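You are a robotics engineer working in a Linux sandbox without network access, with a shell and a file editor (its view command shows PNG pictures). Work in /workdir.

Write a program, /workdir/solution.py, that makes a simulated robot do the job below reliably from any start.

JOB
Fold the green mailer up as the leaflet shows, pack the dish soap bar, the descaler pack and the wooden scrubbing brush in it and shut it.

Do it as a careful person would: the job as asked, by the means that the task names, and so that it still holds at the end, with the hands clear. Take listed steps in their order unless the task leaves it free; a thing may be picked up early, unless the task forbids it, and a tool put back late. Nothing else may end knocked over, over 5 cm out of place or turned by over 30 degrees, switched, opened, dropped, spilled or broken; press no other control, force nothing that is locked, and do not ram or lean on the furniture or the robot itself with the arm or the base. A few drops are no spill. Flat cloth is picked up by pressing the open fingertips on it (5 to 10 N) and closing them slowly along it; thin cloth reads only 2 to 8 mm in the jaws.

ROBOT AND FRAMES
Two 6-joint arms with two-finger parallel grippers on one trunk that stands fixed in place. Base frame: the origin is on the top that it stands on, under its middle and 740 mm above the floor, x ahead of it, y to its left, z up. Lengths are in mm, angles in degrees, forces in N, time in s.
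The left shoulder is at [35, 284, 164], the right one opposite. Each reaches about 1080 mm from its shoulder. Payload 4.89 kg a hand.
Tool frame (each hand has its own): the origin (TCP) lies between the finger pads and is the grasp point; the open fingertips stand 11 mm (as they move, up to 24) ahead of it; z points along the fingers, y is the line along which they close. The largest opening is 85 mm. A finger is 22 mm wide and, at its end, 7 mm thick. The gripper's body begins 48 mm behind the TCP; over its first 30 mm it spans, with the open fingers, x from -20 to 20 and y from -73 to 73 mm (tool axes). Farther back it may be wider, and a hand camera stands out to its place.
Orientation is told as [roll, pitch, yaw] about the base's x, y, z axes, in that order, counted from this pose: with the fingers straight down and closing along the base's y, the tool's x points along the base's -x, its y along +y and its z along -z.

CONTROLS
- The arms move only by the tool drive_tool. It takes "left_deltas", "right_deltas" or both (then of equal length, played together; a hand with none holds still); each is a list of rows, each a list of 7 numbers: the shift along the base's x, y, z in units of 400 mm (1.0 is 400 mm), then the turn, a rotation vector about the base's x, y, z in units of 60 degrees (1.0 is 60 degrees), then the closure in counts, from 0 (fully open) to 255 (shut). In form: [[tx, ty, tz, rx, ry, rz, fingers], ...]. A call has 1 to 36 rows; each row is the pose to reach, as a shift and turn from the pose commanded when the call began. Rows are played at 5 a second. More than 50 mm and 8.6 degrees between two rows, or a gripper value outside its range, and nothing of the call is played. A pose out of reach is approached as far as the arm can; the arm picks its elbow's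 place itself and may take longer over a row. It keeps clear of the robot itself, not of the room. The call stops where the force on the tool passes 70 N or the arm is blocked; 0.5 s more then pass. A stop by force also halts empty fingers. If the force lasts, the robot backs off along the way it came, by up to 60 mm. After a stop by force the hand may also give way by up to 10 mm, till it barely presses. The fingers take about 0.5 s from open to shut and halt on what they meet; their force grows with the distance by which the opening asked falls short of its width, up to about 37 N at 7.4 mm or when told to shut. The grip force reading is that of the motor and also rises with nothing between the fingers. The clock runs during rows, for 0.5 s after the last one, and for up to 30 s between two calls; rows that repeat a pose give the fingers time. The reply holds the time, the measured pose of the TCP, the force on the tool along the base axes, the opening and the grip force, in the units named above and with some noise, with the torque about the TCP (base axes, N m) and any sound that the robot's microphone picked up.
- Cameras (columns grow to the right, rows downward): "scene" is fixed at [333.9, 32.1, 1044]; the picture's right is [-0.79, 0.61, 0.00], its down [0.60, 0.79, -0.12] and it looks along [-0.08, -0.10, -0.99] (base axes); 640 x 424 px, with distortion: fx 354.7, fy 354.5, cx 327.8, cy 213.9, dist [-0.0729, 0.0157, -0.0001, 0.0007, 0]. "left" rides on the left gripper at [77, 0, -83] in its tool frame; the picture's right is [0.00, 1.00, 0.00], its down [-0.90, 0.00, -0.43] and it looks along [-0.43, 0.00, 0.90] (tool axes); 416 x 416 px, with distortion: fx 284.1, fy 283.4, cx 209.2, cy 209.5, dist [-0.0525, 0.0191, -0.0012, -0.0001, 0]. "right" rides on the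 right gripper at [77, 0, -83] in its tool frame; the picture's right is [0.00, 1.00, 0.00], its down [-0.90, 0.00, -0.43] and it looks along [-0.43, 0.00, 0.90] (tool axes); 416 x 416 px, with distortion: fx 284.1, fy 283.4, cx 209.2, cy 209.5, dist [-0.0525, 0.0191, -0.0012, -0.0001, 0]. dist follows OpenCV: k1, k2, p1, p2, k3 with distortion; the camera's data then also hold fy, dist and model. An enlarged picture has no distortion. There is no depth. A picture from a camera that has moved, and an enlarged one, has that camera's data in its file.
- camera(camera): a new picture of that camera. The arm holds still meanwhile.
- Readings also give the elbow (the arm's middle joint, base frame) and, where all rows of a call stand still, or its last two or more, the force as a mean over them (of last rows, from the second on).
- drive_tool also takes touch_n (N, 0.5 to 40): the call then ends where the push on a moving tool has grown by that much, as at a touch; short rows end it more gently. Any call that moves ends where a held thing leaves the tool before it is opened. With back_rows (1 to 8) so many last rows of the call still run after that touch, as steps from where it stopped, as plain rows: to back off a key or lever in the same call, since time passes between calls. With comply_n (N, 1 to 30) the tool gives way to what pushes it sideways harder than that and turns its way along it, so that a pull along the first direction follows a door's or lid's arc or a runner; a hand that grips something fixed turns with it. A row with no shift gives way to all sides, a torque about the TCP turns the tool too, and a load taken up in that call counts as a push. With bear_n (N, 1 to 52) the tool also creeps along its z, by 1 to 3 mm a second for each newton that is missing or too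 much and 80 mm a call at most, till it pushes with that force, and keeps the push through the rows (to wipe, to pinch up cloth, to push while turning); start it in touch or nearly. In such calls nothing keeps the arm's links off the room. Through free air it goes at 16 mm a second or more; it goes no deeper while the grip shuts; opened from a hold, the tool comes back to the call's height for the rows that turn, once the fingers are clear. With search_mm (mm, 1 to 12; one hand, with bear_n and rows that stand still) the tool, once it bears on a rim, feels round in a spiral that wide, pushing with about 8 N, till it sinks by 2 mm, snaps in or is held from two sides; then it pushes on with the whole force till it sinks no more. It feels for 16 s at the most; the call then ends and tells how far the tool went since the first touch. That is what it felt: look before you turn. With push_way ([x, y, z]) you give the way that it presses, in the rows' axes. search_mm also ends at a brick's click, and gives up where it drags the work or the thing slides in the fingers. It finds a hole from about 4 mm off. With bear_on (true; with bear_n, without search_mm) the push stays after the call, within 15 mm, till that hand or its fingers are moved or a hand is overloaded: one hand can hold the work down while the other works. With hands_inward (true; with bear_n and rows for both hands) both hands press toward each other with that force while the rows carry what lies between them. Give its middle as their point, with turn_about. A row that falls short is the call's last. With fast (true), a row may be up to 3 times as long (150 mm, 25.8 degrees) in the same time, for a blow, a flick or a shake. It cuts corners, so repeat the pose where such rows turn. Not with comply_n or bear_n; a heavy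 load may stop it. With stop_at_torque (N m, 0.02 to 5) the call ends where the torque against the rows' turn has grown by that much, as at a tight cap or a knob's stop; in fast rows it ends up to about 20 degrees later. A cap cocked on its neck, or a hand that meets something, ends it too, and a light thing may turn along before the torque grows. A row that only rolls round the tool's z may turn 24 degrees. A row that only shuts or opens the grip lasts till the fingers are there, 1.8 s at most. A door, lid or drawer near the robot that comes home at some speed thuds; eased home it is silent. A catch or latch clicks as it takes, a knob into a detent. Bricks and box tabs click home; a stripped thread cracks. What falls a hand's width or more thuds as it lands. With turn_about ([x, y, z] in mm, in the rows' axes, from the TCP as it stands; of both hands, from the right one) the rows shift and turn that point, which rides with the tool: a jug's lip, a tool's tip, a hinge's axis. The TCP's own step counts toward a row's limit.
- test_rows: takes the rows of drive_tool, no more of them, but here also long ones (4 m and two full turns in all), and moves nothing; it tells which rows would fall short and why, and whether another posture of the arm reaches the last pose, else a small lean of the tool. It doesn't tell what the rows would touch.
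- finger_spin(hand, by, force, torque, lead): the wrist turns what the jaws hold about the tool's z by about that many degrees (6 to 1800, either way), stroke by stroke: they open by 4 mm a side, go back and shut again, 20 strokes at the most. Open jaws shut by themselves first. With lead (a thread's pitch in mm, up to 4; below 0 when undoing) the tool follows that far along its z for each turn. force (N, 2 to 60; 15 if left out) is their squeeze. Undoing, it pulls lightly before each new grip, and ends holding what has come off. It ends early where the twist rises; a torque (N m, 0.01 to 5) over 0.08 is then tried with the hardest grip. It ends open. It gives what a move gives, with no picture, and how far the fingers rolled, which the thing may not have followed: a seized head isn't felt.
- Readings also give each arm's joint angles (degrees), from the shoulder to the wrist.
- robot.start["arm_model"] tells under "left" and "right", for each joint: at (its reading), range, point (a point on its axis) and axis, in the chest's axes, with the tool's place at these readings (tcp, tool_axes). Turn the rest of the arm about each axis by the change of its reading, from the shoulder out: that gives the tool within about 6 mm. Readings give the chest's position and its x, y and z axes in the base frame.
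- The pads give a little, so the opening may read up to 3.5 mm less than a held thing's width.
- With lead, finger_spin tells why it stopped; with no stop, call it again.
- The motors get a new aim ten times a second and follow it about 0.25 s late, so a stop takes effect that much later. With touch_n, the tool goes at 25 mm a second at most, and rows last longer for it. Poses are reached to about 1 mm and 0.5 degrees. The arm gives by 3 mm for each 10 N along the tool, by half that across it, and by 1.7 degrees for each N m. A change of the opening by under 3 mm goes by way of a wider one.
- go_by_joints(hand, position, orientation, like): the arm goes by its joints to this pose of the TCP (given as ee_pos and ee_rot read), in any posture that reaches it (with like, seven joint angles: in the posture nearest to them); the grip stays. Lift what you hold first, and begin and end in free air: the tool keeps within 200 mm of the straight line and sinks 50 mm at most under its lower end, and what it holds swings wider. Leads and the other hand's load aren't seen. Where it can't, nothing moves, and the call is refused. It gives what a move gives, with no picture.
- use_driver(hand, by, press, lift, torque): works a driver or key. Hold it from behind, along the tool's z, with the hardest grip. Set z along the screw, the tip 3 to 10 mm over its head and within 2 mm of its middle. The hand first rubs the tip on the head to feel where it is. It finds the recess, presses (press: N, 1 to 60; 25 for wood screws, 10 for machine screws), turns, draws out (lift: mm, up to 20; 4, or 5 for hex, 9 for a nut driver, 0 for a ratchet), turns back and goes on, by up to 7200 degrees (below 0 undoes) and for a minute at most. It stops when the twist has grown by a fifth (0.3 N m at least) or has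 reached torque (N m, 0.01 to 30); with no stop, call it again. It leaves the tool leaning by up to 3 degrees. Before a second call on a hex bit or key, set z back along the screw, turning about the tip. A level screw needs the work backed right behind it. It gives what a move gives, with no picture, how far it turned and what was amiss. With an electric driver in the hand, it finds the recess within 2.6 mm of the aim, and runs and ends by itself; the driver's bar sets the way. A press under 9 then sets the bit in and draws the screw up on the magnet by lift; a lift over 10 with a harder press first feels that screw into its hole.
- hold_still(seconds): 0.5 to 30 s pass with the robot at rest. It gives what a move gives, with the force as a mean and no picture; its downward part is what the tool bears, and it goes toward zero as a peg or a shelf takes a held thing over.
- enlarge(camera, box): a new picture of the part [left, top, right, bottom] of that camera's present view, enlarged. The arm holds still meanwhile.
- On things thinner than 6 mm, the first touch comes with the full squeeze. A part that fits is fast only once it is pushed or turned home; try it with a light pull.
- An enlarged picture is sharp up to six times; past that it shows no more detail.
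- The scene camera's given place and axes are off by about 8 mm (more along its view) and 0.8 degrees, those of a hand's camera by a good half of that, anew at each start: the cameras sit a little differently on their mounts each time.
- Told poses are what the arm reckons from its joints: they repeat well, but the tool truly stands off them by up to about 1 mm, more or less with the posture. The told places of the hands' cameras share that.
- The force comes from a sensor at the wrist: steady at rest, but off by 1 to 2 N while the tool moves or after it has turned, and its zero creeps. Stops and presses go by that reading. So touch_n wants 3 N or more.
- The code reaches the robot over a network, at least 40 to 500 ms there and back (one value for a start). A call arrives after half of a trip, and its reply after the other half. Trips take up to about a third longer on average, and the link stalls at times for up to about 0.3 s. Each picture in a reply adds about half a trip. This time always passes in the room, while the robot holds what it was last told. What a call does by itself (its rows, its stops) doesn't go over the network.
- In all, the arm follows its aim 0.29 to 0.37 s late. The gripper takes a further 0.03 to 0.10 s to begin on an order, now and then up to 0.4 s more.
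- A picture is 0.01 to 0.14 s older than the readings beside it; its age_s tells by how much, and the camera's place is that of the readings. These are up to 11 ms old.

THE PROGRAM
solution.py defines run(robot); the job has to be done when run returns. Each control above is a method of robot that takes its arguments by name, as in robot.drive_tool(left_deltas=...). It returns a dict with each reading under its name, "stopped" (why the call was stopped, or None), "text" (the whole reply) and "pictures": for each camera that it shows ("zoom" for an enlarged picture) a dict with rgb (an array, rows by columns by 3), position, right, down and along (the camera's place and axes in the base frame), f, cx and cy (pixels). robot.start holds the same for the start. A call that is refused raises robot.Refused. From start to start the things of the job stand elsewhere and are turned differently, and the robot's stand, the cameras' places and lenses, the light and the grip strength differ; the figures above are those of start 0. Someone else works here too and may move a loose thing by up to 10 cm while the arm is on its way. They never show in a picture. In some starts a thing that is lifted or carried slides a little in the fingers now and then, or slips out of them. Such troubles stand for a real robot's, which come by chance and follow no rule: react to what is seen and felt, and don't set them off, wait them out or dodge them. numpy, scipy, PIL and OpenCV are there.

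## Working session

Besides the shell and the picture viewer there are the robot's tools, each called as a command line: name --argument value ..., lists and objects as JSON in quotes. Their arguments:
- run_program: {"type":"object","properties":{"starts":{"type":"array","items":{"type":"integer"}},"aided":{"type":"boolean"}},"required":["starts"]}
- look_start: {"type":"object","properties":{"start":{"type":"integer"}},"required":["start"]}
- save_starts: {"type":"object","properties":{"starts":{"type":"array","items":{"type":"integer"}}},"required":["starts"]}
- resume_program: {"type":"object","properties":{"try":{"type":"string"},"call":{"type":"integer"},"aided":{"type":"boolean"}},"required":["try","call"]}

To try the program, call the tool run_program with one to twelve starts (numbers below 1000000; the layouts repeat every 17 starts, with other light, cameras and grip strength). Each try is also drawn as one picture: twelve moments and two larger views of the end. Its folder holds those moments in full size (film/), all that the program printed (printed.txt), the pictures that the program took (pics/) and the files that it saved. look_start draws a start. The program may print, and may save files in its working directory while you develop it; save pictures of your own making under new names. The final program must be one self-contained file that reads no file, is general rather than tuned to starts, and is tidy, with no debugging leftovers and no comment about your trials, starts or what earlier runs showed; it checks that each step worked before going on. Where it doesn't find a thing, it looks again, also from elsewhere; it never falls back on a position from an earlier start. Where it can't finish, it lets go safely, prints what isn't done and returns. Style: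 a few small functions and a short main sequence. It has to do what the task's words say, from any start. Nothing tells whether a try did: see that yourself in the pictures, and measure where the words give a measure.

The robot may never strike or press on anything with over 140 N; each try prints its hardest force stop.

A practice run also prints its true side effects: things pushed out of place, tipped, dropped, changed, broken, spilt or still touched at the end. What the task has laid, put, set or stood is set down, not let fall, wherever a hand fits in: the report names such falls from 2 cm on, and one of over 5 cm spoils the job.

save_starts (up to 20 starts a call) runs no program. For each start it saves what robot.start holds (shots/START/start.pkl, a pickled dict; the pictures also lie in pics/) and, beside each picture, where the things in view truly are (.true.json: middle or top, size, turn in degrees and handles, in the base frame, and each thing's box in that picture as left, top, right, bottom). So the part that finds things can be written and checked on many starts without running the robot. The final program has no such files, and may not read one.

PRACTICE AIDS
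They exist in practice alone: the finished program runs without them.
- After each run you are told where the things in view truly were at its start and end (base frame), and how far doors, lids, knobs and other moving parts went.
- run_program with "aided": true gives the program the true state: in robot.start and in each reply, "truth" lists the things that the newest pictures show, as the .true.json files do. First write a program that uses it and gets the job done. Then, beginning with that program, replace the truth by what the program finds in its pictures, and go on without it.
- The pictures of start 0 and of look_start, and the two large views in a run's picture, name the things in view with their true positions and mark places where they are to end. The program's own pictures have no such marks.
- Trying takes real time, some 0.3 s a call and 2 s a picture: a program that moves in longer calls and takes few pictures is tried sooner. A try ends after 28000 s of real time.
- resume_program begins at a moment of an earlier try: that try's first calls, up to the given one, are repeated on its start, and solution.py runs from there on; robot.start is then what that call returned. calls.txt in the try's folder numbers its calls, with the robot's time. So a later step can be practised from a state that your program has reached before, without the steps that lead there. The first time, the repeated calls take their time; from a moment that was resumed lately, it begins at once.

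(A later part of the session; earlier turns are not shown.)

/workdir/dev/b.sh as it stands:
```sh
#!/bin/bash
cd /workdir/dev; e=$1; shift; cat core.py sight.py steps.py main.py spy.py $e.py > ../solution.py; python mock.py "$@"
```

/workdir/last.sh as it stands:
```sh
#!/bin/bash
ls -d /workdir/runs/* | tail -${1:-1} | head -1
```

```bash
cd /workdir/dev; cat steps.py
```

```text
# Where the mailer stands for each stage, as (x, y, heading of v), when it starts on the robot's right.
WALLS_AT, FAR_EARS_AT, SIDES_AT, NEAR_WING_AT, LID_AT = (255, -185, 170), (255, -170, 197), (255, -160, 213), (255, -140, 230), (230, -95, 178)
TURNING_AT = (175, -250, 90), (218, -285, 135)
FRONT_WALL, TUCK_FLAP = (-HALF_V, -90, WALL), (HALF_V + WALL + LID, 90, TUCK)

Good = namedtuple("Good", "name length width tint contrast u")
GOODS = (Good("descaler pack", 84, 42, (0, -1, 1), 0.2, -49), Good("dish soap bar", 76, 46, (0, 1, -1), 0.15, 47),
         Good("wooden scrubbing brush", 88, 36, (1, -1, 0), 0.04, -2))


def raised(pose, height):
    return np.r_[pose[:2], max(pose[2], height), pose[3:]]


def lifted(pose, by):
    return pose + np.r_[0, 0, by, 0, 0, 0, 0]


def with_gap(pose, gap):
    return np.r_[pose[:6], gap]


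def aloft(poses, height):
    """These hands' poses drawn back and up together till the lower one has this height."""
    rise = max(0, height - min(pose[2] for pose in poses.values()))
    ups = {hand: np.clip(height + 60 - pose[2], 0, rise) for hand, pose in poses.items()}
    return {hand: pose + np.r_[pose[3:5] * min(ups[hand], 70) / 70, ups[hand], 0, 0, 0, 0] for hand, pose in poses.items()}


def check(condition, trouble):
    if not condition:
        raise Failed(trouble)


class Flap:
    """The front wall or the tuck flap while its crease lies on the table, worked by one hand at `u`."""

    def __init__(self, frame, part, hand, u, camera=180):
        self.frame, self.part, self.hand, self.u, self.camera, self.length = frame, part, hand, u, camera, part[2]
        self.hinge, self.out = np.array([u, part[0], CARD / 2]), np.append(way(part[1]), 0)

    def point(self, angle, radius, under=0.0):
        cos, sin = way(angle)
        return self.hinge + self.out * (radius * cos + under * sin) + Z * (radius * sin - under * cos)

    def push(self, angle, bite, drop=0, gap=50, lean=5):
        """The outer finger's toe is `drop` mm below the point of the flap that is `bite` mm in from its edge."""
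        cos, sin = way(lean)
        tip = self.point(angle, self.length - bite, CARD / 2) - drop * Z - gap / 2 * (self.out * cos - Z * sin)
        return self.frame.pose(self.hand, tip, lean * self.out[:2], self.camera, gap)

    def pinch(self, frame):
        return frame.pose(self.hand, self.point(90, self.length - 18), (0, 0), self.camera)


class Job:
    """The near hand is the one on the mailer's side of the robot; u counts toward the far hand."""

    def __init__(self, robot):
        self.arms, self.frame = Arms(robot), Frame((0, 0), 0, 1)
        self.mounts = {hand: np.zeros(6) for hand in HANDS}
        self.creased, self.walls, self.height, self.brought = set(), set(), 110, False
        self.far, self.near = HANDS

    def station(self, x, y, heading):
        return Frame((x, y * self.frame.flip), heading * self.frame.flip, self.frame.flip)

    def rest(self, hand):
        return np.array([430, SIDE[hand] * (200 if hand == self.far else 320), 260, 0, 0, 180, 50.0])

    def fly(self, goals, above=0, height=None):
        """Draw the hands up and back, take them over, and down to `above` mm over these poses."""
        arms = self.arms
        starts, ends = ({**arms.pose, **aloft({hand: poses[hand] for hand in goals}, height or self.height)} for poses in (arms.pose, goals))
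        stops = detour(starts, ends)
        paths = {hand: [pose for a, b in zip(stops, stops[1:]) for pose in (a[hand], (a[hand] + b[hand]) / 2)]
                 + [ends[hand], lifted(goal, above)] for hand, goal in goals.items()}
        check(arms.move(paths), "a hand could not get to its place")

    def alone(self, hand, pose):
        """One hand at a pose and the other out of its way."""
        return {**{other: self.rest(other) for other in HANDS}, hand: pose}

    def release(self, hand, gap=40):
        self.arms.move({hand: [with_gap(self.arms.pose[hand], gap)] * 2})

    def pinches_card(self, hand):
        return 1 < self.arms.gap(hand) < 6

    # Seeing

    def view(self, hand, target, tint, height=330, roll=180, shift=0):
        """Look down at the target with a hand's camera, from the nearest place that the arm reaches with ease."""
        def viewpoint(eye):
            heading = arm_swing(hand, np.r_[eye, height, 0, 0, 0, 85]) + roll
            lean = np.degrees(np.arctan((eye - target[:2]) / (height + 110))) - 12 * way(heading)
            return np.r_[eye - 1.7 * lean - 75 * way(heading), height, lean, heading, 85]

        eyes = np.linspace(target[:2] + [0, shift * SIDE[hand]], (330, 80 * SIDE[hand]), 16)
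        self.fly(self.alone(hand, max(map(viewpoint, eyes), key=lambda pose: min(40, clearance(self.alone(hand, pose))))))
        return View(self.arms.picture(hand), tint, self.mounts[hand])

    def find_blank(self):
        outline = np.vstack([lay_out(HALF_BLANK, CARD, side) for side in (1, -1)])
        for hand in (None, *HANDS):
            view = self.view(hand, np.array([180, 190 * SIDE[hand]]), GREEN, 400) if hand else View(self.arms.picture("scene"), GREEN)
            score, found = view.search([outline], range(0, 360, 4), 1, 8, (0, 0.15))
            if score > 0.05:
                break
        check(score > 0.05, "the flat mailer is nowhere to be seen")
        middle = found.to_base((0, 50, 0))
        flip = 1 if middle[1] < 0 else -1
        self.far, self.near = HANDS[::flip]
        views = [self.view(self.far, middle, GREEN, 350, roll, shift) for roll, shift in ((90, 0), (180, 250), (270, 0))]
        score, found = max((view.search([outline], range(0, 360, 2), flip, 6, (0, 0.15)) for view in views[::2]), key=lambda best: best[0])
        check(score > 0.06, "the flat mailer is not where it seemed to be")
        self.frame = fit(views, outline, found, calibrate=True)

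    def outline(self):
        """The edges of the half-folded mailer that show from above."""
        parts = []
        for side in (1, -1):
            if side in self.walls:
                parts += [lay_out([(12, -64), (93, -64)], 64, side), lay_out([(99.5, -58), (99.5, 45)], 64, side)]
            else:
                parts.append(lay_out([(170, -56), (229, -53), (229, 53), (170, 56)], CARD, side))
        return np.vstack(parts)

    def look(self):
        """Find the mailer anew; gives the view."""
        for height in (330, 420, 330):
            view = self.view(self.far, self.frame.to_base((0, -15, 0)), GREEN, height, 180 + 90 * self.frame.flip)
            score, found = view.search([self.outline()], self.frame.v_heading + np.arange(-30, 31, 2), self.frame.flip, 4, (0, 0.15))
            if score > 0.06:
                shift, self.frame = np.linalg.norm(found.origin - self.frame.origin), fit([view], self.outline(), found)
                if score > 0.09 and shift < 30:
                    return view
        raise Failed("the mailer was lost from sight")

    def gone(self, points):
        """Look whether the card has left these places."""
        view = self.look()
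        return not (view.at(self.frame.to_base(points)) > 0.1).any()

    # Front and back wall

    def pressing(self, hand, spot, toward, lean=25, camera=0):
        """The pose in which the fingertips rest on the card at `spot`, the wrist leaning `toward` degrees."""
        cos, sin = way(lean)
        return self.frame.pose(hand, [*(spot - 11 * cos * way(toward)), CARD + 11 * sin], lean * way(toward), toward + camera)

    def hold_down(self, holder, hold, others=None):
        """One hand presses the mailer to the table; the other may go to its place meanwhile."""
        goals = {holder: hold, **(others or {})}
        self.fly(goals, 10)
        before = self.arms.force(holder)[2]
        self.arms.move({hand: [lifted(pose, -15 * (hand == holder))] for hand, pose in goals.items()}, step=7)
        check(self.arms.force(holder)[2] - before > 20, "the mailer could not be held down")

    def stand_up(self, flap, holder, hold):
        """Raise a flap, at first by the friction of a finger pad on its edge, and pinch it upright."""
        arms, hand = self.arms, flap.hand
        if flap.part in self.creased:
            self.hold_down(holder, hold, {hand: flap.push(34, -8, 15)})
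        else:
            self.hold_down(holder, hold, {hand: flap.push(0, -8)})
            free = arms.force(hand)
            for _ in range(3):
                arms.move({hand: [flap.push(0, 8)]}, step=4)
                missing = 17 - (arms.force(hand) - free) @ self.frame.axes @ flap.out
                if abs(missing) < 3:
                    break
                flap.length -= np.clip(missing / 4, -3, 3)
            check(missing < 10, "the flap's edge was not felt")
            arms.move({hand: [flap.push(a, min(8, 10 - a / 14)) for a in (2, 5, 9, 14, 20, 27, 34, 42, 50, 58, 58)]})
            arms.move({hand: [flap.push(55, -6), flap.push(30, -6), flap.push(5, -6)]}, step=15)
            arms.move({hand: [flap.push(15, 4, 15), flap.push(20, 5, 15), flap.push(27, 4, 15)]}, step=6)
        scoop = [flap.push(a, max(0, 6 - a / 12), 15, 50 - (a - 25) * 0.43, 5 - (a - 25) / 13) for a in range(34, 91, 8)]
        arms.move({hand: scoop + [flap.push(90, 18, 0, gap, 0) for gap in (22, 12, 6)] + [flap.pinch(self.frame)] * 2})
        self.creased.discard(flap.part)
        check(self.pinches_card(hand), "the flap did not come up")
        self.creased.add(flap.part)

    def bring(self):
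        """Slide the blank to where both hands reach it, by whichever of its two ends points ahead."""
        lid_ahead = self.frame.axes[0, 1] > 0
        part, v = (TUCK_FLAP, 160) if lid_ahead else (FRONT_WALL, 22)
        frames = [self.frame]
        for place in (*TURNING_AT, WALLS_AT) if lid_ahead else (WALLS_AT,):
            frames += frames[-1].toward(self.station(*place))[1:]
        plans = []
        for (hand, holder), u, camera in product(((self.near, self.far), (self.far, self.near)), (30, -30, 65, -65), (180, 0)):
            flap = Flap(self.frame, part, hand, u, camera)
            path = [flap.pinch(frame) for frame in frames]
            room = min(clearance({hand: pose}) for pose in path)
            for toward, back in product(range(0, 181, 20), (0, 180)) if room > -10 else ():
                hold = self.pressing(holder, (u, v), -np.sign(part[1]) * toward, 40, back)
                first, last = ({holder: hold, hand: pose} for pose in (flap.push(0, -8), flap.push(90, 18, 0, 22, 0)))
                rooms = [room, *map(clearance, (aloft(first, self.height), first, last))]
                plans.append((min(rooms) + min(rooms[1], 40) / 10 + 5 * (hand == self.near), flap, holder, hold, path))
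        check(plans, "the blank lies out of the hands' reach")
        room, flap, holder, hold, path = max(plans, key=lambda plan: plan[0])
        self.stand_up(flap, holder, hold)
        self.fly({holder: self.rest(holder)})
        self.arms.move({flap.hand: path + path[-1:]}, step=15)
        self.arms.move({flap.hand: [Flap(frames[-1], part, flap.hand, flap.u, flap.camera).push(a, 0, 12, 50, 0) for a in (65, 50, 35)]})
        self.frame = frames[-1]
        self.look()
        check(np.linalg.norm(self.frame.origin - frames[-1].origin) < 20, "the blank did not come along")
        self.brought = True

    def front_wall(self):
        arms, hand = self.arms, self.near
        flap, aside = (Flap(self.frame, FRONT_WALL, hand, u) for u in (30, -35))
        self.stand_up(flap, self.far, self.pressing(self.far, (35, 22), 45, 34))
        over = [aside.push(a, 13, 0, 22, 0) for a in range(70, 151, 10)]
        arms.move({hand: [flap.push(90, 18, 0, 22, 0), aside.push(90, 18, 0, 22, 0)] + over[2:]}, step=20)
        arms.wait(8)
        check(arms.move({hand: over[::-1]}), "the front wall could not be bent over")

    def back_wall(self):
        """Lift the lid by its tuck flap and bend the back wall well past upright, since card springs back."""
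        def carry(angle):
            lean, length = -0.7 * max(0, angle - 100), WALL + LID + 1 + 1.5 * max(0, 1 - angle / 70)
            v, z = [HALF_V, CARD / 2] + length * way(angle) + (TUCK - 18) * way(90 - lean)
            return self.frame.pose(hand, (20, v, z), (0, lean), 180)

        arms, hand = self.arms, self.near
        self.stand_up(Flap(self.frame, TUCK_FLAP, hand, 20), self.far, self.pressing(self.far, (20, 160), -50, 38))
        self.hold_down(self.far, self.pressing(self.far, (150, 0), 0, 32))
        self.height = 250
        arms.move({hand: [carry(angle) for angle in (*range(4, 145, 4), 147, 150)]})
        arms.wait(8)
        arms.move({hand: [carry(angle) for angle in range(145, 84, -5)]})
        check(self.pinches_card(hand), "the lid slipped from the fingers")
        self.release(hand, 70)

    def slide(self, place):
        """Slide the mailer by its front wall, which also sets that wall upright again."""
        frames = self.frame.toward(self.station(*place))
        plans = [(hand, [Flap(frame, FRONT_WALL, hand, u, camera).pinch(frame) for frame in frames])
                 for hand, u, camera in product((self.near, self.far), (30, -30), (180, 0))]
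        hand, path = max(plans, key=lambda plan: min(30, *(clearance({plan[0]: pose}) for pose in plan[1])))
        self.fly(self.alone(hand, with_gap(path[0], 50)))
        self.arms.move({hand: path[:1] * 3})
        check(self.pinches_card(hand), "the front wall does not stand")
        self.arms.move({hand: path + path[-1:] + [with_gap(path[-1], 30)] * 2}, step=15)
        self.frame = frames[-1]
        self.look()

    # Ears and side walls

    def hands(self, side):
        """The hand on this side of the mailer and the other one."""
        return (self.far, self.near)[::side]

    def side_pose(self, side, u, v, z, lean=(0, 0), heading=-90, gap=0):
        """A pose of the hand on this side, given as for the side where u is positive."""
        return self.frame.pose(self.hands(side)[0], (side * u, v, z), (side * lean[0], lean[1]), 90 + side * (heading - 90), gap)

    def ears(self, side):
        arms, (hand, holder) = self.arms, self.hands(side)
        self.slide(FAR_EARS_AT if side > 0 else SIDES_AT)
        back = [self.side_pose(side, u, v, z, lean * way(toward), max(toward, -53)) for u, v, z, lean, toward in (
            (154, 92, 17, 26, 0), (145, 80, 17, 27, 0), (142, 45, 17, 27, -10), (128, 28, 17, 24, -40), (103, 20, 17, 20, -65),
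            (80, 20, 16, 20, -65), (64, 27, 13, 20, -65), (61, 36, 11, 20, -65))]
        front = [self.side_pose(side, u, v, 13, lean * way(toward)) for u, v, lean, toward in (
            (135, -92, 18, -90), (135, -50, 18, -70), (122, -28, 18, -40), (92, -20, 15, -10), (66, -25, 10, 0), (57, -34, 8, 10))]
        self.hold_down(holder, self.pressing(holder, (-50 * side - 5, -3), 90 + 90 * side, 15, 15 * side - 10), {hand: back[0]})
        arms.move({hand: back[1:]}, step=12)
        arms.move({hand: back[:3:-1] + [self.side_pose(side, 125, 15, 17, 20 * way(-65), -53)]}, step=15)
        self.fly({hand: front[0]}, 10)
        arms.move({hand: front}, step=12)
        arms.move({hand: [self.side_pose(side, u, v, z, (8, -8)) for u, v, z in ((57, -20, 13), (60, 5, 20), (70, 10, 75))]}, step=12)
        check(self.gone([(135 * side, v, 55) for v in range(-85, -60, 3)]), "an ear still sticks out")

    def jaws(self, side, u, z, gap, lean=0):
        """The pose astride a side flap with the outer finger's toe at (u, z), leaning outward."""
        cos, sin = way(lean)
        return self.side_pose(side, u - gap / 2 * cos, 0, z + gap / 2 * sin, (lean, -7), gap=gap)

    def hold_side(self, side, others):
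        """Pinch this side's wall down by the floor or, while there is no wall, its back ear."""
        arms, hand = self.arms, self.hands(side)[0]
        if side in self.walls:
            self.fly({hand: self.jaws(side, 113, 8, 36), **others})
            arms.move({hand: [self.jaws(side, 95, 8, 0)] * 3 + [self.jaws(side, 95, -6, 0)]}, step=7)
        else:
            self.fly({hand: self.side_pose(side, 97, 36, 11, (0, -8), gap=36), **others})
            arms.move({hand: [self.side_pose(side, 95, 36, 11, (0, -8))] * 4 + [self.side_pose(side, 95, 34, 6, (0, -22))]}, step=2)
            arms.move({hand: [self.side_pose(side, 95, 34, -4, (0, -22))]}, step=4)
        check(1 < arms.gap(hand) < 13, "the mailer's side could not be gripped")

    def side_wall(self, side):
        """Tip the mailer so that the side flap lifts, stand it up, and roll it in till its tabs click home."""
        arms, (hand, holder) = self.arms, self.hands(side)
        if not self.walls:
            self.slide(SIDES_AT)
        self.hold_side(-side, {hand: self.jaws(side, 225, 135, 60, 20)})
        level, clicks = arms.pose[holder], arms.clicks
        arms.move({holder: [level + np.r_[0, 0, 3, -20 * side * self.frame.axes[:2, 0], 0, 0]]}, step=0.5)
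        arms.move({hand: [self.jaws(side, 225, 88, 60, 20), self.jaws(side, 196, 88, 60, 20)]}, step=8)
        arms.move({hand: [self.jaws(side, 155, 92, 60, 10)], holder: [level]}, step=4)
        arms.move({hand: [self.jaws(side, 100, 95, 50)]}, step=8)
        for a in range(20, 101, 20):
            arms.move({hand: [self.jaws(side, 98 - 32 * way(a)[1], 66 + 30 * way(a)[0], 50)]}, step=5)
        arms.move({hand: [self.jaws(side, *at) for at in ((80, 100, 50), (125, 135, 55), (226, 135, 58), (226, 78, 58))]}, step=20)
        for at in ((109, 76, 58), (106, 58, 54), (105, 45, 50, -3), (106, 33, 46, -7), (108, 25, 40, -10), (110, 21, 35, -12),
                   (103, 18, 17, -6), (98.5, 17, 7), (98.5, 14, 7), (112, 17, 36)):
            arms.move({hand: [self.jaws(side, *at)] * 2}, step=10)
        top = self.side_pose(side, 93, 0, 66, (0, -7))
        arms.move({hand: [self.jaws(side, 112, 80, 36), lifted(top, 14), lifted(top, 6)]}, step=15)
        arms.move({hand: [lifted(top, -10)] * 3}, step=2)
        arms.move({hand: [lifted(top, 14)]}, step=10)
        arms.move({holder: [with_gap(lifted(level, 14), 30)] * 3}, step=7)
        check(arms.clicks > clicks, "the side wall's tabs did not click home")
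        self.walls.add(side)
        self.look()

    # Wings

    def on_front(self, side, z=53, gap=0):
        """The pose in which the hand on this side pinches the front wall."""
        return self.side_pose(side, 35, -HALF_V - 1, z, (30, 0), 0, gap)

    def hold_front(self, side, place):
        """Slide the box to a place by its front wall and hold it down there."""
        hand, path = self.hands(side)[0], []
        self.fly(self.alone(hand, self.on_front(side, gap=40)), 0, 110)
        self.arms.move({hand: [self.on_front(side)] * 3})
        check(self.pinches_card(hand), "the front wall could not be gripped")
        for self.frame in self.frame.toward(self.station(*place)):
            path.append(self.on_front(side))
        self.arms.move({hand: path + [path[-1], self.on_front(side, 44)]}, step=15)

    def wing(self, side):
        arms, (hand, holder) = self.arms, self.hands(side)
        self.hold_front(-side, LID_AT if side > 0 else NEAR_WING_AT)
        path = [self.side_pose(side, u, v, 106, lean * way(toward)) for u, v, lean, toward in (
            (180, 10, 8, 0), (175, 80, 8, 40), (136, 88, 14, 60), (136, 66, 16, 60), (133, 52, 18, 50), (124, 37, 22, 30),
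            (108, 26, 28, 10), (90, 20, 30, -10), (72, 20, 30, -30), (56, 28, 27, -55), (47, 42, 28, -80), (47, 54, 30, -90),
            (50, 30, 25, -90), (60, -10, 25, -90), (150, -30, 10, -90))]
        self.fly({hand: path[0]}, 0, 110)
        arms.move({hand: path[1:3]})
        arms.move({hand: path[3:-3]}, step=10)
        arms.wait(1)
        arms.move({hand: path[-3:]}, step=15)
        arms.move({holder: [self.on_front(-side), self.on_front(-side, gap=30)]})
        check(self.gone([(125 * side, v, 135) for v in range(55, 90, 3)]), "a wing of the lid still sticks out")

    # Goods

    def spot(self, good, view):
        """The frame of a good in a view, with v along its length, or None."""
        corners = np.array([(1, -1), (1, 1), (-1, 1), (-1, -1), (1, -1)]) * [good.width / 2, good.length / 2]
        sides = [lay_out(corners[i:i + 2], 24) for i in range(4)]
        score, found = view.search(sides, range(0, 180, 6), 1, 3)
        return fit([view], np.vstack(sides), found) if score > good.contrast else None

    def find(self, good):
        for x, y, roll in ((230, 220, 180), (220, 20, 180), (140, 300, 90), (330, 300, 270), (100, -200, 180)):
            found = self.spot(good, self.view(self.far, self.station(x, y, 0).origin, good.tint, 330, roll))
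            found = found and self.spot(good, self.view(self.far, found.origin, good.tint, 160, roll))
            if found:
                return found
        raise Failed(f"the {good.name} is nowhere to be seen")

    def inside(self, found):
        return found is not None and (abs(self.frame.from_base(found.origin)[:2]) < (80, 45)).all()

    def lower(self, hand, depth):
        """Go down till something is felt and ease off; gives the pose."""
        self.arms.move({hand: [lifted(self.arms.pose[hand], -depth)]}, step=4, touch_n=4)
        return lifted(self.arms.pose[hand], 1.5)

    def holds(self, hand, good):
        return abs(self.arms.gap(hand) - good.width) < 6

    def pick(self, good, found):
        """Grip a good across its width, as squarely as the arm has room for; gives the hand's lean along the good."""
        hand, plans = self.far, []
        for heading, lean, tilt, twist in product((90, -90), (10, 18, 26), (0, 10, -10), (0, 10, -10)):
            pose = found.pose(hand, (0, 0, 40), (tilt, lean * np.sign(heading)), heading + twist, good.width + 24)
            room = min(22, clearance({hand: lifted(pose, -30)}))
            plans.append((room - 0.3 * (lean + abs(twist)) - 0.8 * abs(tilt), lean, pose))
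        _, lean, pose = max(plans, key=lambda plan: plan[0])
        self.fly({hand: pose}, 0, 70)
        pose = self.lower(hand, 40)
        check(pose[2] < 20, f"the fingers did not get down beside the {good.name}")
        self.arms.move({hand: [pose, with_gap(pose, good.width)] + [with_gap(pose, good.width - 14)] * 2})
        check(self.holds(hand, good), f"the {good.name} was not gripped")
        return lean

    def pack(self, good):
        """Set a good down near the middle, where the hand has room, and push it to its place."""
        def at(u, z, gap=good.width - 14, v=2):
            return self.frame.pose(hand, (u, v, z), (0, -lean), -90, gap)

        found = self.find(good)
        if self.inside(found):
            return
        arms, hand, lean, first = self.arms, self.far, self.pick(good, found), np.clip(good.u, -20, 20)
        self.fly({hand: at(175, 50, v=-20)}, 0, 45)
        check(arms.move({hand: [at(170, 85, v=-20), at(first, 85, v=-20), at(first, 85)]}, step=30), f"the {good.name} slipped out")
        z = self.lower(hand, 82)[2]
        check(self.holds(hand, good) and z < 48, f"the {good.name} did not go into the mailer")
        arms.move({hand: [at(first, z, good.width + 5)] * 3 + [at(first, z + 28, good.width + 5)]}, step=10)
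        if first != good.u and z < 14:
            back = np.sign(good.u) * (good.width / 2 + 7.5)
            start = at(first - 1.2 * back, 35, 0)
            arms.move({hand: [start, start, lifted(start, -25), at(good.u - back, 10, 0), at(first - back, 14, 0)]}, step=7)
        arms.move({hand: [at(0, 45, arms.pose[hand][6]), at(0, 100, arms.pose[hand][6], -10)]})
        view = self.look()
        check(self.inside(self.spot(good, View(view.picture, good.tint, view.mount))), f"the {good.name} does not lie in the mailer")

    # Lid

    def crease_tuck(self):
        def pinch(lid, pitch, gap=0, radius=TUCK - 20):
            v, z = [HALF_V + 4, WALL + 1] + LID * way(90 + lid) + radius * way(90 + pitch)
            return self.side_pose(1, 25, v, z, (0, -pitch), 0, gap)

        arms, hand = self.arms, self.far
        self.hold_front(-1, LID_AT)
        arms.move({self.near: [self.on_front(-1), self.on_front(-1, gap=30)]})
        self.height = 100
        self.hold_down(self.near, self.side_pose(-1, 103, -5, 65, (22, -8), 0))
        self.height = 250
        self.fly({hand: pinch(-5, -5, 70)})
        arms.move({hand: [pinch(-5, -5)] * 4})
        check(self.pinches_card(hand), "the tuck flap could not be gripped")
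        arms.move({hand: [pinch(-min(15, 5 + a / 2), a) for a in range(0, 76, 5)]})
        arms.wait(3)
        arms.move({hand: [pinch(-a / 5, a) for a in (65, 55, 45, 40)] + [pinch(-8, 40, 40)] * 3 + [pinch(-8, 40, 40, TUCK + 15)]})

    def shut(self):
        def corner(slope):
            return [HALF_V + np.interp(slope, (75, 88), (-1, 4)), WALL + 1] + LID * way(180 - slope)

        def toes(front, gap, lean):
            return self.side_pose(1, 25, *front + gap / 2 * way(lean), (0, -lean), 0, gap)

        def astride(slope, fold, radius, gap=None):
            """One toe on the tuck flap, `radius` from its crease, and the other on the lid, which rises at `slope`."""
            lean = np.interp(slope, (30, 70), (22, 0))
            toe = corner(slope) + radius * way(180 - slope + fold) + CARD / 2 * way(90 - slope + fold)
            return toes(toe, gap or (2 + radius * way(fold)[1]) / way(slope + lean)[1], lean)

        def on_lid(slope, lean=-8):
            return toes(corner(slope) - 25 * way(180 - slope) + [0, 2] - 60 * way(lean), 60, lean)

        arms, hand = self.arms, self.far
        arms.move({hand: [raised(arms.pose[hand], 250), raised(astride(97, 25, 44, 70), 245)]})
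        for at in ((97, 25, 42, 70), (95, 42, 39, 70), (88, 55, 38, 70), (83, 70, 38, 70), (80, 85, 38, 70), (78, 100, 38, 60),
                   (76, 106, 38), (70, 108, 38), (60, 108, 38), (50, 108, 37), (40, 108, 35), (30, 108, 33), (23, 107, 28), (19, 103, 22)):
            arms.move({hand: [astride(*at)]}, step=6)
        for at in ((14, 12), (8, 0), (3,), (-2,)):
            arms.move({hand: [on_lid(*at)]}, step=5)
        arms.wait(8)
        pressed = arms.force(hand)[2]
        arms.move({hand: [on_lid(7)]}, step=4)
        arms.wait(1)
        eased = arms.force(hand)[2]
        arms.move({hand: [lifted(on_lid(7), 80)], self.near: [lifted(arms.pose[self.near], 40)]}, step=10)
        arms.wait(1)
        check(pressed - arms.force(hand)[2] < 20 and eased - arms.force(hand)[2] < 1, "the lid does not stay shut")
        check(self.gone([(u, v, 60) for u in (-40, 0, 40) for v in (-80, 80)]), "the tuck flap did not go in")
```

```bash
cd /workdir/dev; cat main.py spy.py f1.py; cat ../lg.sh
```

```text
    def let_go(self):
        """Set down what is carried, open the fingers and draw both hands back."""
        arms = self.arms
        for hand in HANDS:
            carrying = arms.gap(hand) > max(20, arms.pose[hand][6] + 6)
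            pose = self.lower(hand, arms.pose[hand][2]) if carrying else arms.pose[hand]
            pose = with_gap(pose, min(85, arms.gap(hand) + (6 if carrying else 20)))
            arms.move({hand: [pose] * 3 + [lifted(pose, 30)]}, step=10)
        self.fly({hand: self.rest(hand) for hand in HANDS})

    def attempt(self, step, *details):
        """Do a step; if it fails, let go, look anew and try again."""
        for tries_left in (3, 2, 1, 0):
            try:
                return step(*details)
            except Failed as trouble:
                if not tries_left:
                    raise
                print(f"Trying again: {trouble}.")
                self.let_go()
                self.look() if self.brought else self.find_blank()


def plan(job):
    return [("find the mailer", job.find_blank), ("bring it within reach", job.bring),
            ("fold up the front wall", job.front_wall), ("fold up the back wall", job.back_wall),
            ("turn in the far ears", job.ears, 1), ("turn in the near ears", job.ears, -1),
            ("roll in the near side wall", job.side_wall, -1), ("roll in the far side wall", job.side_wall, 1),
            ("fold the near wing", job.wing, -1), ("fold the far wing", job.wing, 1),
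            *((f"pack the {good.name}", job.pack, good) for good in GOODS),
            ("fold the tuck flap", job.crease_tuck), ("shut the lid", job.shut)]

# ---------------------------------------------------------------- dev only
np.set_printoptions(suppress=True, precision=1, linewidth=200)
_log = open('log.txt', 'w')
def log(*a):
    _log.write(' '.join(map(str, a)) + '\n'); _log.flush()
class Spy:
    def __init__(s, robot):
        s._r = robot; s.start = robot.start; s.Refused = robot.Refused; s.n = 0; s.T = {}; s.arms = None; s.F = None; s.tag = ''; s.last = {}
        s.note(robot.start)
    def note(s, r):
        o = []
        for t in sorted(r.get('truth') or [], key=lambda t: t['name']):
            n = t['name']; s.T[n.replace('green mailer ', '')] = t
            if n in ('green mailer', 'dish soap bar', 'descaler pack', 'wooden scrubbing brush'):
                v = np.r_[t['centre'], t['yaw'], t.get('tilt', 0)]
                if abs(v - s.last.get(n, 0)).max() > 1.2:
                    s.last[n] = v; c = t['centre'] if n[0] == 'g' or not s.F else s.F.from_base(t['centre'])
                    o.append(f"{n.split()[-1]}{[int(round(x)) for x in c]},{t['yaw']:.0f},{v[4]:.0f}".replace(' ', ''))
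            elif 'now' in t and abs(t['now'] - s.last.get(n, 0)) > 2: s.last[n] = t['now']; o.append(''.join(w[0] for w in n.split()[2:]).upper() + f"{t['now']:.0f}")
        return ' '.join(o)
    def state(s, *states):
        if type(s._r).__name__ == 'Mock': s._r.states, s._r.J = states, s.J
    def frame(s, flip):
        t = s.T['green mailer']; s.F = Frame(t['centre'], t['yaw'] + 90, flip); return s.F
    def __getattr__(s, name):
        def call(**kw):
            import sys
            r = getattr(s._r, name)(**kw); s.n += 1; st = s.note(r); o = []
            f = sys._getframe(1); names = []
            while f and f.f_code.co_name != 'run':
                if f.f_code.co_name not in ('move', 'wait', 'picture', 'fly_alone', 'logged', 'attempt', 'dev'): names.append(f.f_code.co_name)
                f = f.f_back
            M = s.F.axes if s.F else np.eye(3)
            if 'left_ee_pos' in r and s.arms:
                for h in HANDS:
                    e = ''
                    if h + '_deltas' in kw:
                        e = f"e{M.T @ (np.array(r[h + '_ee_pos']) - s.arms.aim[h][0] - 400 * np.array(kw[h + '_deltas'][-1][:3]))} g{r[h + '_finger_gap']} "
                    o.append(f"{h[0].upper()} {e}F{M.T @ r[h + '_contact_force']}")
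            ex = [l for l in r['text'].split('\n') if not l.startswith(('left_', 'right_', 'time', 'chest', 'stops so far', 'left joints allow', 'right joints allow'))] if name in ('drive_tool', 'hold_still') else ''
            log(' '.join(f"#{s.n} t{r.get('time', 0):.0f} {'<'.join(names[:2])} {s.tag} {kw.get('camera', '')} {' '.join(o)} | {st} {ex or ''}".split()))
            return r
        return call
def variant(robot):
    return int(np.argmin(abs(np.array([427.8,462.7,448.3,453.4,444.1,453.9])-robot.start['pictures']['scene']['f'])))

S0=dict(FW=86,BW=80,L=4,TF=3); S1=dict(S0,RBE=88,RFE=88); S2=dict(S1,LBE=88,LFE=88); S3=dict(S2,BW=86,LOW=90,LWT=90,LIW=90); S4=dict(S3,ROW=90,RWT=90,RIW=90); S5=dict(S4,LLW=97); S6=dict(S5,RLW=97)
STATES=[[],[],[],[],[S0],[S1],[S2],[S3],[S4],[S5],[S6],[S6],[S6],[S6],[]]
def dev(robot, first=0, last=99, at=None, tries=True, fix=None):
    global View, fit, check
    mock = type(robot).__name__ == 'Mock'
    robot = Spy(robot); J = robot.J = Job(robot); A = robot.arms = J.arms
    T = robot.T.get('green mailer')
    if first:
        flip = 1 if T['centre'][1] < 0 else -1; J.far, J.near = HANDS[::flip]; J.frame = Frame(T['centre'], T['yaw'] + 90, flip); robot.F = J.frame
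        J.brought = first > 1; J.height = 250 if first > 3 else 110; J.walls = set([-1, 1][:max(0, first - 6)])
        if first > 1: J.creased = {FRONT_WALL if flip > 0 else TUCK_FLAP}
        if at and mock: J.frame = J.station(*at)
        if fix is not None: J.mounts[J.far][:] = fix
    if mock:
        class View:
            picture = mount = None
            def __init__(s, *a): pass
            def search(s, sides, H, flip, *a): return 1, Frame(T['centre'], T['yaw'] + 90, flip) if len(H) > 80 else J.frame
            def at(s, p): return np.zeros(1)
        fit = lambda v, o, f, **k: f
        check = lambda *a: None
        import util
        J.spot = lambda g, v: Frame(robot.T[g.name]['centre'], robot.T[g.name]['yaw'], 1)
        def lower(h, d): A.move({h: [np.r_[A.pose[h][:2], 9, A.pose[h][3:]]]}); return A.pose[h]
        J.lower = lower
    else:
        fit0, search0 = fit, View.search
        def search(s, *a, **k):
            r = search0(s, *a, **k); robot.score = r[0]; return r
        View.search = search
        def fit(views, outline, frame, **k):
            f = fit0(views, outline, frame, **k); w = outline[:, 0, 0].max()
            name = next((g.name for g in GOODS if abs(g.width / 2 - w) < .1), 'green mailer'); t = robot.T.get(name)
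            if name[0] == 'g': robot.F = f
            e = f"err {f.from_base(t['centre'])[:2]} {wrap(f.v_heading - t['yaw'], 90):.1f}" if t else ''
            log(f"  SEE {name.split()[-1]} {robot.score:.3f} {f.origin[:2]} {f.v_heading:.1f} {e} {np.round(views[0].mount, 2).tolist() if k else ''}".replace('.', ','))
            return f
    for i, (name, step, *d) in list(enumerate(plan(J)))[first:last + 1]:
        robot.state(*STATES[i]); log(f'== {i} {name} @{robot.n}')
        def logged(*d):
            try: step(*d)
            except Failed as e: log('  FAIL', e); raise
        try: J.attempt(logged, *d) if tries else logged(*d)
        except Failed as e: print('not done:', name, e); return
    J.let_go(); A.picture('scene'); log('== end')
def run(robot): dev(robot,tries=False)
#!/bin/bash
# lg.sh [from[,to]] [nth last run]
sed -n "${1:-1,\$}p" $(/workdir/last.sh ${2:-1})/log.txt | sed -E 's/\[ /[/g; s/\.[0-9]? /  /g; s/\.[0-9]?\]/]/g; s/ +/ /g; s/-0([] ])/0\1/g' | cut -c1-${3:-230}
```

```bash
cd /workdir/dev; cat mock.py; echo 'def run(robot): dev(robot,tries=False)' > f1.py; time ./b.sh f1 16 2 15 4 9 0 2>&1 | tail -80
```

```text
import sys,os,pickle,numpy as np
from scipy.spatial.transform import Rotation as Rot
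sys.path.insert(0,'/workdir/dev'); import kin,util,geo
os.chdir('/tmp'); S={}; exec(compile(open('/workdir/solution.py').read(),'sol','exec'),S)
D=np.diag([-1.,1,-1])
class Mock:
    Refused=RuntimeError
    def __init__(s,st):
        s.start=st; s.t=0; s.worst={}; s.hits={}; s.states=[]; s.J=None
        s.P={h:(np.array(st[h+'_ee_pos']),Rot.from_euler('xyz',st[h+'_ee_rot'],degrees=True).as_matrix()@D,85) for h in ('left','right')}; s.q={}
    def read(s):
        r={'stopped':None,'text':'','time':s.t,'pictures':{c:None for c in('scene','left','right','zoom')}}
        for h,(p,R,g) in s.P.items():
            z=(p+(np.sqrt(57**2-(g/2-5.5)**2)-32.6)*R[:,2])[2]-11*abs(R[2,0])
            if s.states and 'LIW' in s.states[0] and 85<abs(s.J.frame.from_base(p)[0])<120 and abs(s.J.frame.from_base(p)[1])<60: z-=60
            r.update({h+'_ee_pos':p,h+'_ee_rot':Rot.from_matrix(R@D).as_euler('xyz',degrees=True),h+'_finger_gap':g,h+'_grasp_force':0,h+'_ft_torque':np.zeros(3),h+'_contact_force':np.array([0,0,2.7*max(0,3-z)])})
        return r
    def pose(s,h):
        p,R,g=s.P[h]; up=-R[:,2]; lean=S['way'](S['bearing'](up))*np.degrees(np.arccos(np.clip(up[2],-1,1)))
        q=np.array([0,0,0,*lean,S['bearing'](S['turn']([lean[1],-lean[0],0],1)@R[:,0]),g]); q[:3]=p-S['tool_frame'](q)[0]; return q
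    def drive_tool(s,**kw):
        f=sys._getframe(2); names=[]
        while f and f.f_code.co_name!='<module>':
            if f.f_code.co_name not in('move','call','fly_alone','logged','attempt','dev','run'): names.append(f'{f.f_code.co_name}:{f.f_lineno}')
            f=f.f_back
        tag='<'.join(names[:3]); H=[h for h in s.P if h+'_deltas' in kw]; P0=dict(s.P); n=len(kw[H[0]+'_deltas']); s.t+=n*.2+.8
        for i in range(n):
            for h in H:
                r=np.array(kw[h+'_deltas'][i]); p=P0[h][0]+400*r[:3]; R=Rot.from_rotvec(np.radians(60*r[3:6])).as_matrix()@P0[h][1]
                if np.linalg.norm(p-s.P[h][0])>50 or np.degrees(Rot.from_matrix(R@s.P[h][1].T).magnitude())>8.6: s.note(tag,-99,'STEP')
                s.P[h]=(p,R,85-r[6]/3); a=kin.ik(h,p,R)
                if a is None: s.note(tag,-99,h+' noik'); continue
                q=a[0]; m=np.minimum(q-kin.LO,kin.HI-q); s.note(tag,m.min()+10,f'{h} joint{m.argmin()} {q[m.argmin()]:.0f}')
                if h in s.q and abs(q-s.q[h]).max()>30: s.note(tag,-98,f'{h} jump{abs(q-s.q[h]).argmax()}')
                s.q[h]=q
            B={h:S['arm_balls'](h,s.pose(h)) for h in s.P}
            ap=lambda a,b:(S['cdist'](a[:,:3],b[:,:3])-a[:,3:]-b[:,3]).min()
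            for h in H: s.note(tag,ap(B[h][0],B[h][2])-10,h+' self'); s.note(tag,ap(np.vstack(B[h][1:3]),S['MAST']),h+' mast')
            for h in H:
                for A in s.states:
                    o=geo.touch(s.J.frame,*s.P[h],A); T,bn=geo.box(A)
                    for nm,b in (('root',B[h][0]),('fore',B[h][1]),('wrist',B[h][2][:12])):
                        d,j=T.query(s.J.frame.from_base(b[:,:3])); d=d-b[:,3]
                        if d.min()<6: o[nm+'/'+bn[j[d.argmin()]]]=d.min()
                    for k,d in o.items():
                        e=s.hits.setdefault(tag,{}); e[h[0]+':'+k]=min(e.get(h[0]+':'+k,9),int(d))
            s.note(tag,ap(*[np.vstack(B[h][:3]) for h in B]),'arms')
        return s.read()
    def note(s,tag,v,why):
        if v<s.worst.get(tag,(8,))[0]: s.worst[tag]=(round(v),why)
    def hold_still(s,seconds): s.t+=seconds; return s.read()
    def camera(s,**k): return s.read()
    enlarge=camera
_fr=S['Spy'].frame
S['Spy'].frame=lambda s,flip: s.__dict__['J'].frame if 'J' in s.__dict__ else _fr(s,flip)
if __name__=='__main__':
  for i in sys.argv[1:]:
    if i.isdigit():
        st=util.start(int(i)); st['truth']=list(util.truth(int(i)).values())
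    else: st=pickle.load(open('/workdir/'+i,'rb'))
    m=Mock(st); S['run'](m); print(i,f't={m.t:.0f}',m.worst)
    for k,v in m.hits.items():
        v={a:b for a,b in v.items() if any(w in k for w in('fly','pack','let_go')) or not any(w in a for w in('pad/','heel/','knuckle/','link/'))}
        if v: print('  ',k,' '.join(f'{a}{b}' for a,b in v.items()))
   fly:410<hold_front:661<crease_tuck:756 r:link/LLW3
2 t=651 {'hold_down:489<ears:601': (3, 'right mast'), 'ears:602': (8, 'right mast')}
   hold_down:489<ears:601 l:wrist/TF-14
   ears:602 r:sbox/RLW1 l:sbox/LLW1
   ears:605 l:wrist/TF3
   fly:410<hold_down:487<ears:601 l:root/L4
   fly:410<hold_side:621<side_wall:631 r:sbox/RLW1 r:sbox/L0
   hold_side:622<side_wall:631 r:sbox/RLW0 r:sbox/L1
   side_wall:633 l:wrist/TF-7
   side_wall:635 l:wrist/TF-10
   side_wall:642 l:wrist/TF5
   side_wall:647 l:wrist/TF-3
   fly:410<hold_side:618<side_wall:631 l:wrist/TF1
   hold_side:619<side_wall:631 l:wrist/TF-10
   fly:410<hold_front:661<wing:670 l:link/LLW3
   lower:902<pack:737 r:pad/floor3
   pack:739 r:pad/floor3
   fly:410<hold_front:661<crease_tuck:756 l:link/LLW3
15 t=659 {'hold_down:489<ears:601': (3, 'right mast'), 'ears:602': (8, 'right mast')}
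   hold_down:489<ears:601 l:wrist/TF-14
   ears:602 r:sbox/RLW1 l:sbox/LLW1
   ears:605 l:wrist/TF3
   fly:410<hold_down:487<ears:601 l:root/L4
   fly:410<hold_side:621<side_wall:631 r:sbox/RLW1 r:sbox/L0
   hold_side:622<side_wall:631 r:sbox/RLW0 r:sbox/L1
   side_wall:633 l:wrist/TF-7
   side_wall:635 l:wrist/TF-10
   side_wall:642 l:wrist/TF5
   side_wall:647 l:wrist/TF-3
   fly:410<hold_side:618<side_wall:631 l:wrist/TF1
   hold_side:619<side_wall:631 l:wrist/TF-10
   fly:410<hold_front:661<wing:670 l:link/LLW3
   fly:410<hold_front:661<crease_tuck:756 l:link/LLW3
4 t=644 {'hold_down:489<ears:601': (3, 'left mast'), 'ears:602': (8, 'left mast')}
   hold_down:489<ears:601 r:wrist/TF-14
   ears:602 l:sbox/RLW1 r:sbox/LLW1
   ears:605 r:wrist/TF3
   fly:410<hold_down:487<ears:601 r:root/L4
   fly:410<hold_side:621<side_wall:631 l:sbox/RLW1 l:sbox/L0
   hold_side:622<side_wall:631 l:sbox/RLW0 l:sbox/L1
   side_wall:633 r:wrist/TF-7
   side_wall:635 r:wrist/TF-10
   side_wall:642 r:wrist/TF5
   side_wall:647 r:wrist/TF-3
   fly:410<hold_side:618<side_wall:631 r:wrist/TF1
   hold_side:619<side_wall:631 r:wrist/TF-10
   fly:410<hold_front:661<wing:670 r:link/LLW3
   lower:902<pack:737 l:pad/floor3
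   pack:739 l:pad/floor3
   fly:410<hold_front:661<crease_tuck:756 r:link/LLW3
9 t=657 {'hold_down:489<ears:601': (3, 'left mast'), 'ears:602': (8, 'left mast')}
   hold_down:489<ears:601 r:wrist/TF-14
   ears:602 l:sbox/RLW1 r:sbox/LLW1
   ears:605 r:wrist/TF3
   fly:410<hold_down:487<ears:601 r:root/L4
   fly:410<hold_side:621<side_wall:631 l:sbox/RLW1 l:sbox/L0
   hold_side:622<side_wall:631 l:sbox/RLW0 l:sbox/L1
   side_wall:633 r:wrist/TF-7
   side_wall:635 r:wrist/TF-10
   side_wall:642 r:wrist/TF5
   side_wall:647 r:wrist/TF-3
   fly:410<hold_side:618<side_wall:631 r:wrist/TF1
   hold_side:619<side_wall:631 r:wrist/TF-10
   fly:410<hold_front:661<wing:670 r:link/LLW3
   fly:410<hold_front:661<crease_tuck:756 r:link/LLW3
0 t=641 {'hold_down:489<ears:601': (3, 'left mast'), 'ears:602': (8, 'left mast')}
   hold_down:489<ears:601 r:wrist/TF-14
   ears:602 l:sbox/RLW1 r:sbox/LLW1
   ears:605 r:wrist/TF3
   fly:410<hold_down:487<ears:601 r:root/L4
   fly:410<hold_side:621<side_wall:631 l:sbox/RLW1 l:sbox/L0
   hold_side:622<side_wall:631 l:sbox/RLW0 l:sbox/L1
   side_wall:633 r:wrist/TF-7
   side_wall:635 r:wrist/TF-10
   side_wall:642 r:wrist/TF5
   side_wall:647 r:wrist/TF-3
   fly:410<hold_side:618<side_wall:631 r:wrist/TF1
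   hold_side:619<side_wall:631 r:wrist/TF-10
   fly:410<hold_front:661<wing:670 r:link/LLW3
   fly:410<hold_front:661<crease_tuck:756 r:link/LLW3
real	1m12.733s
user	1m12.563s
sys	0m0.308s
```

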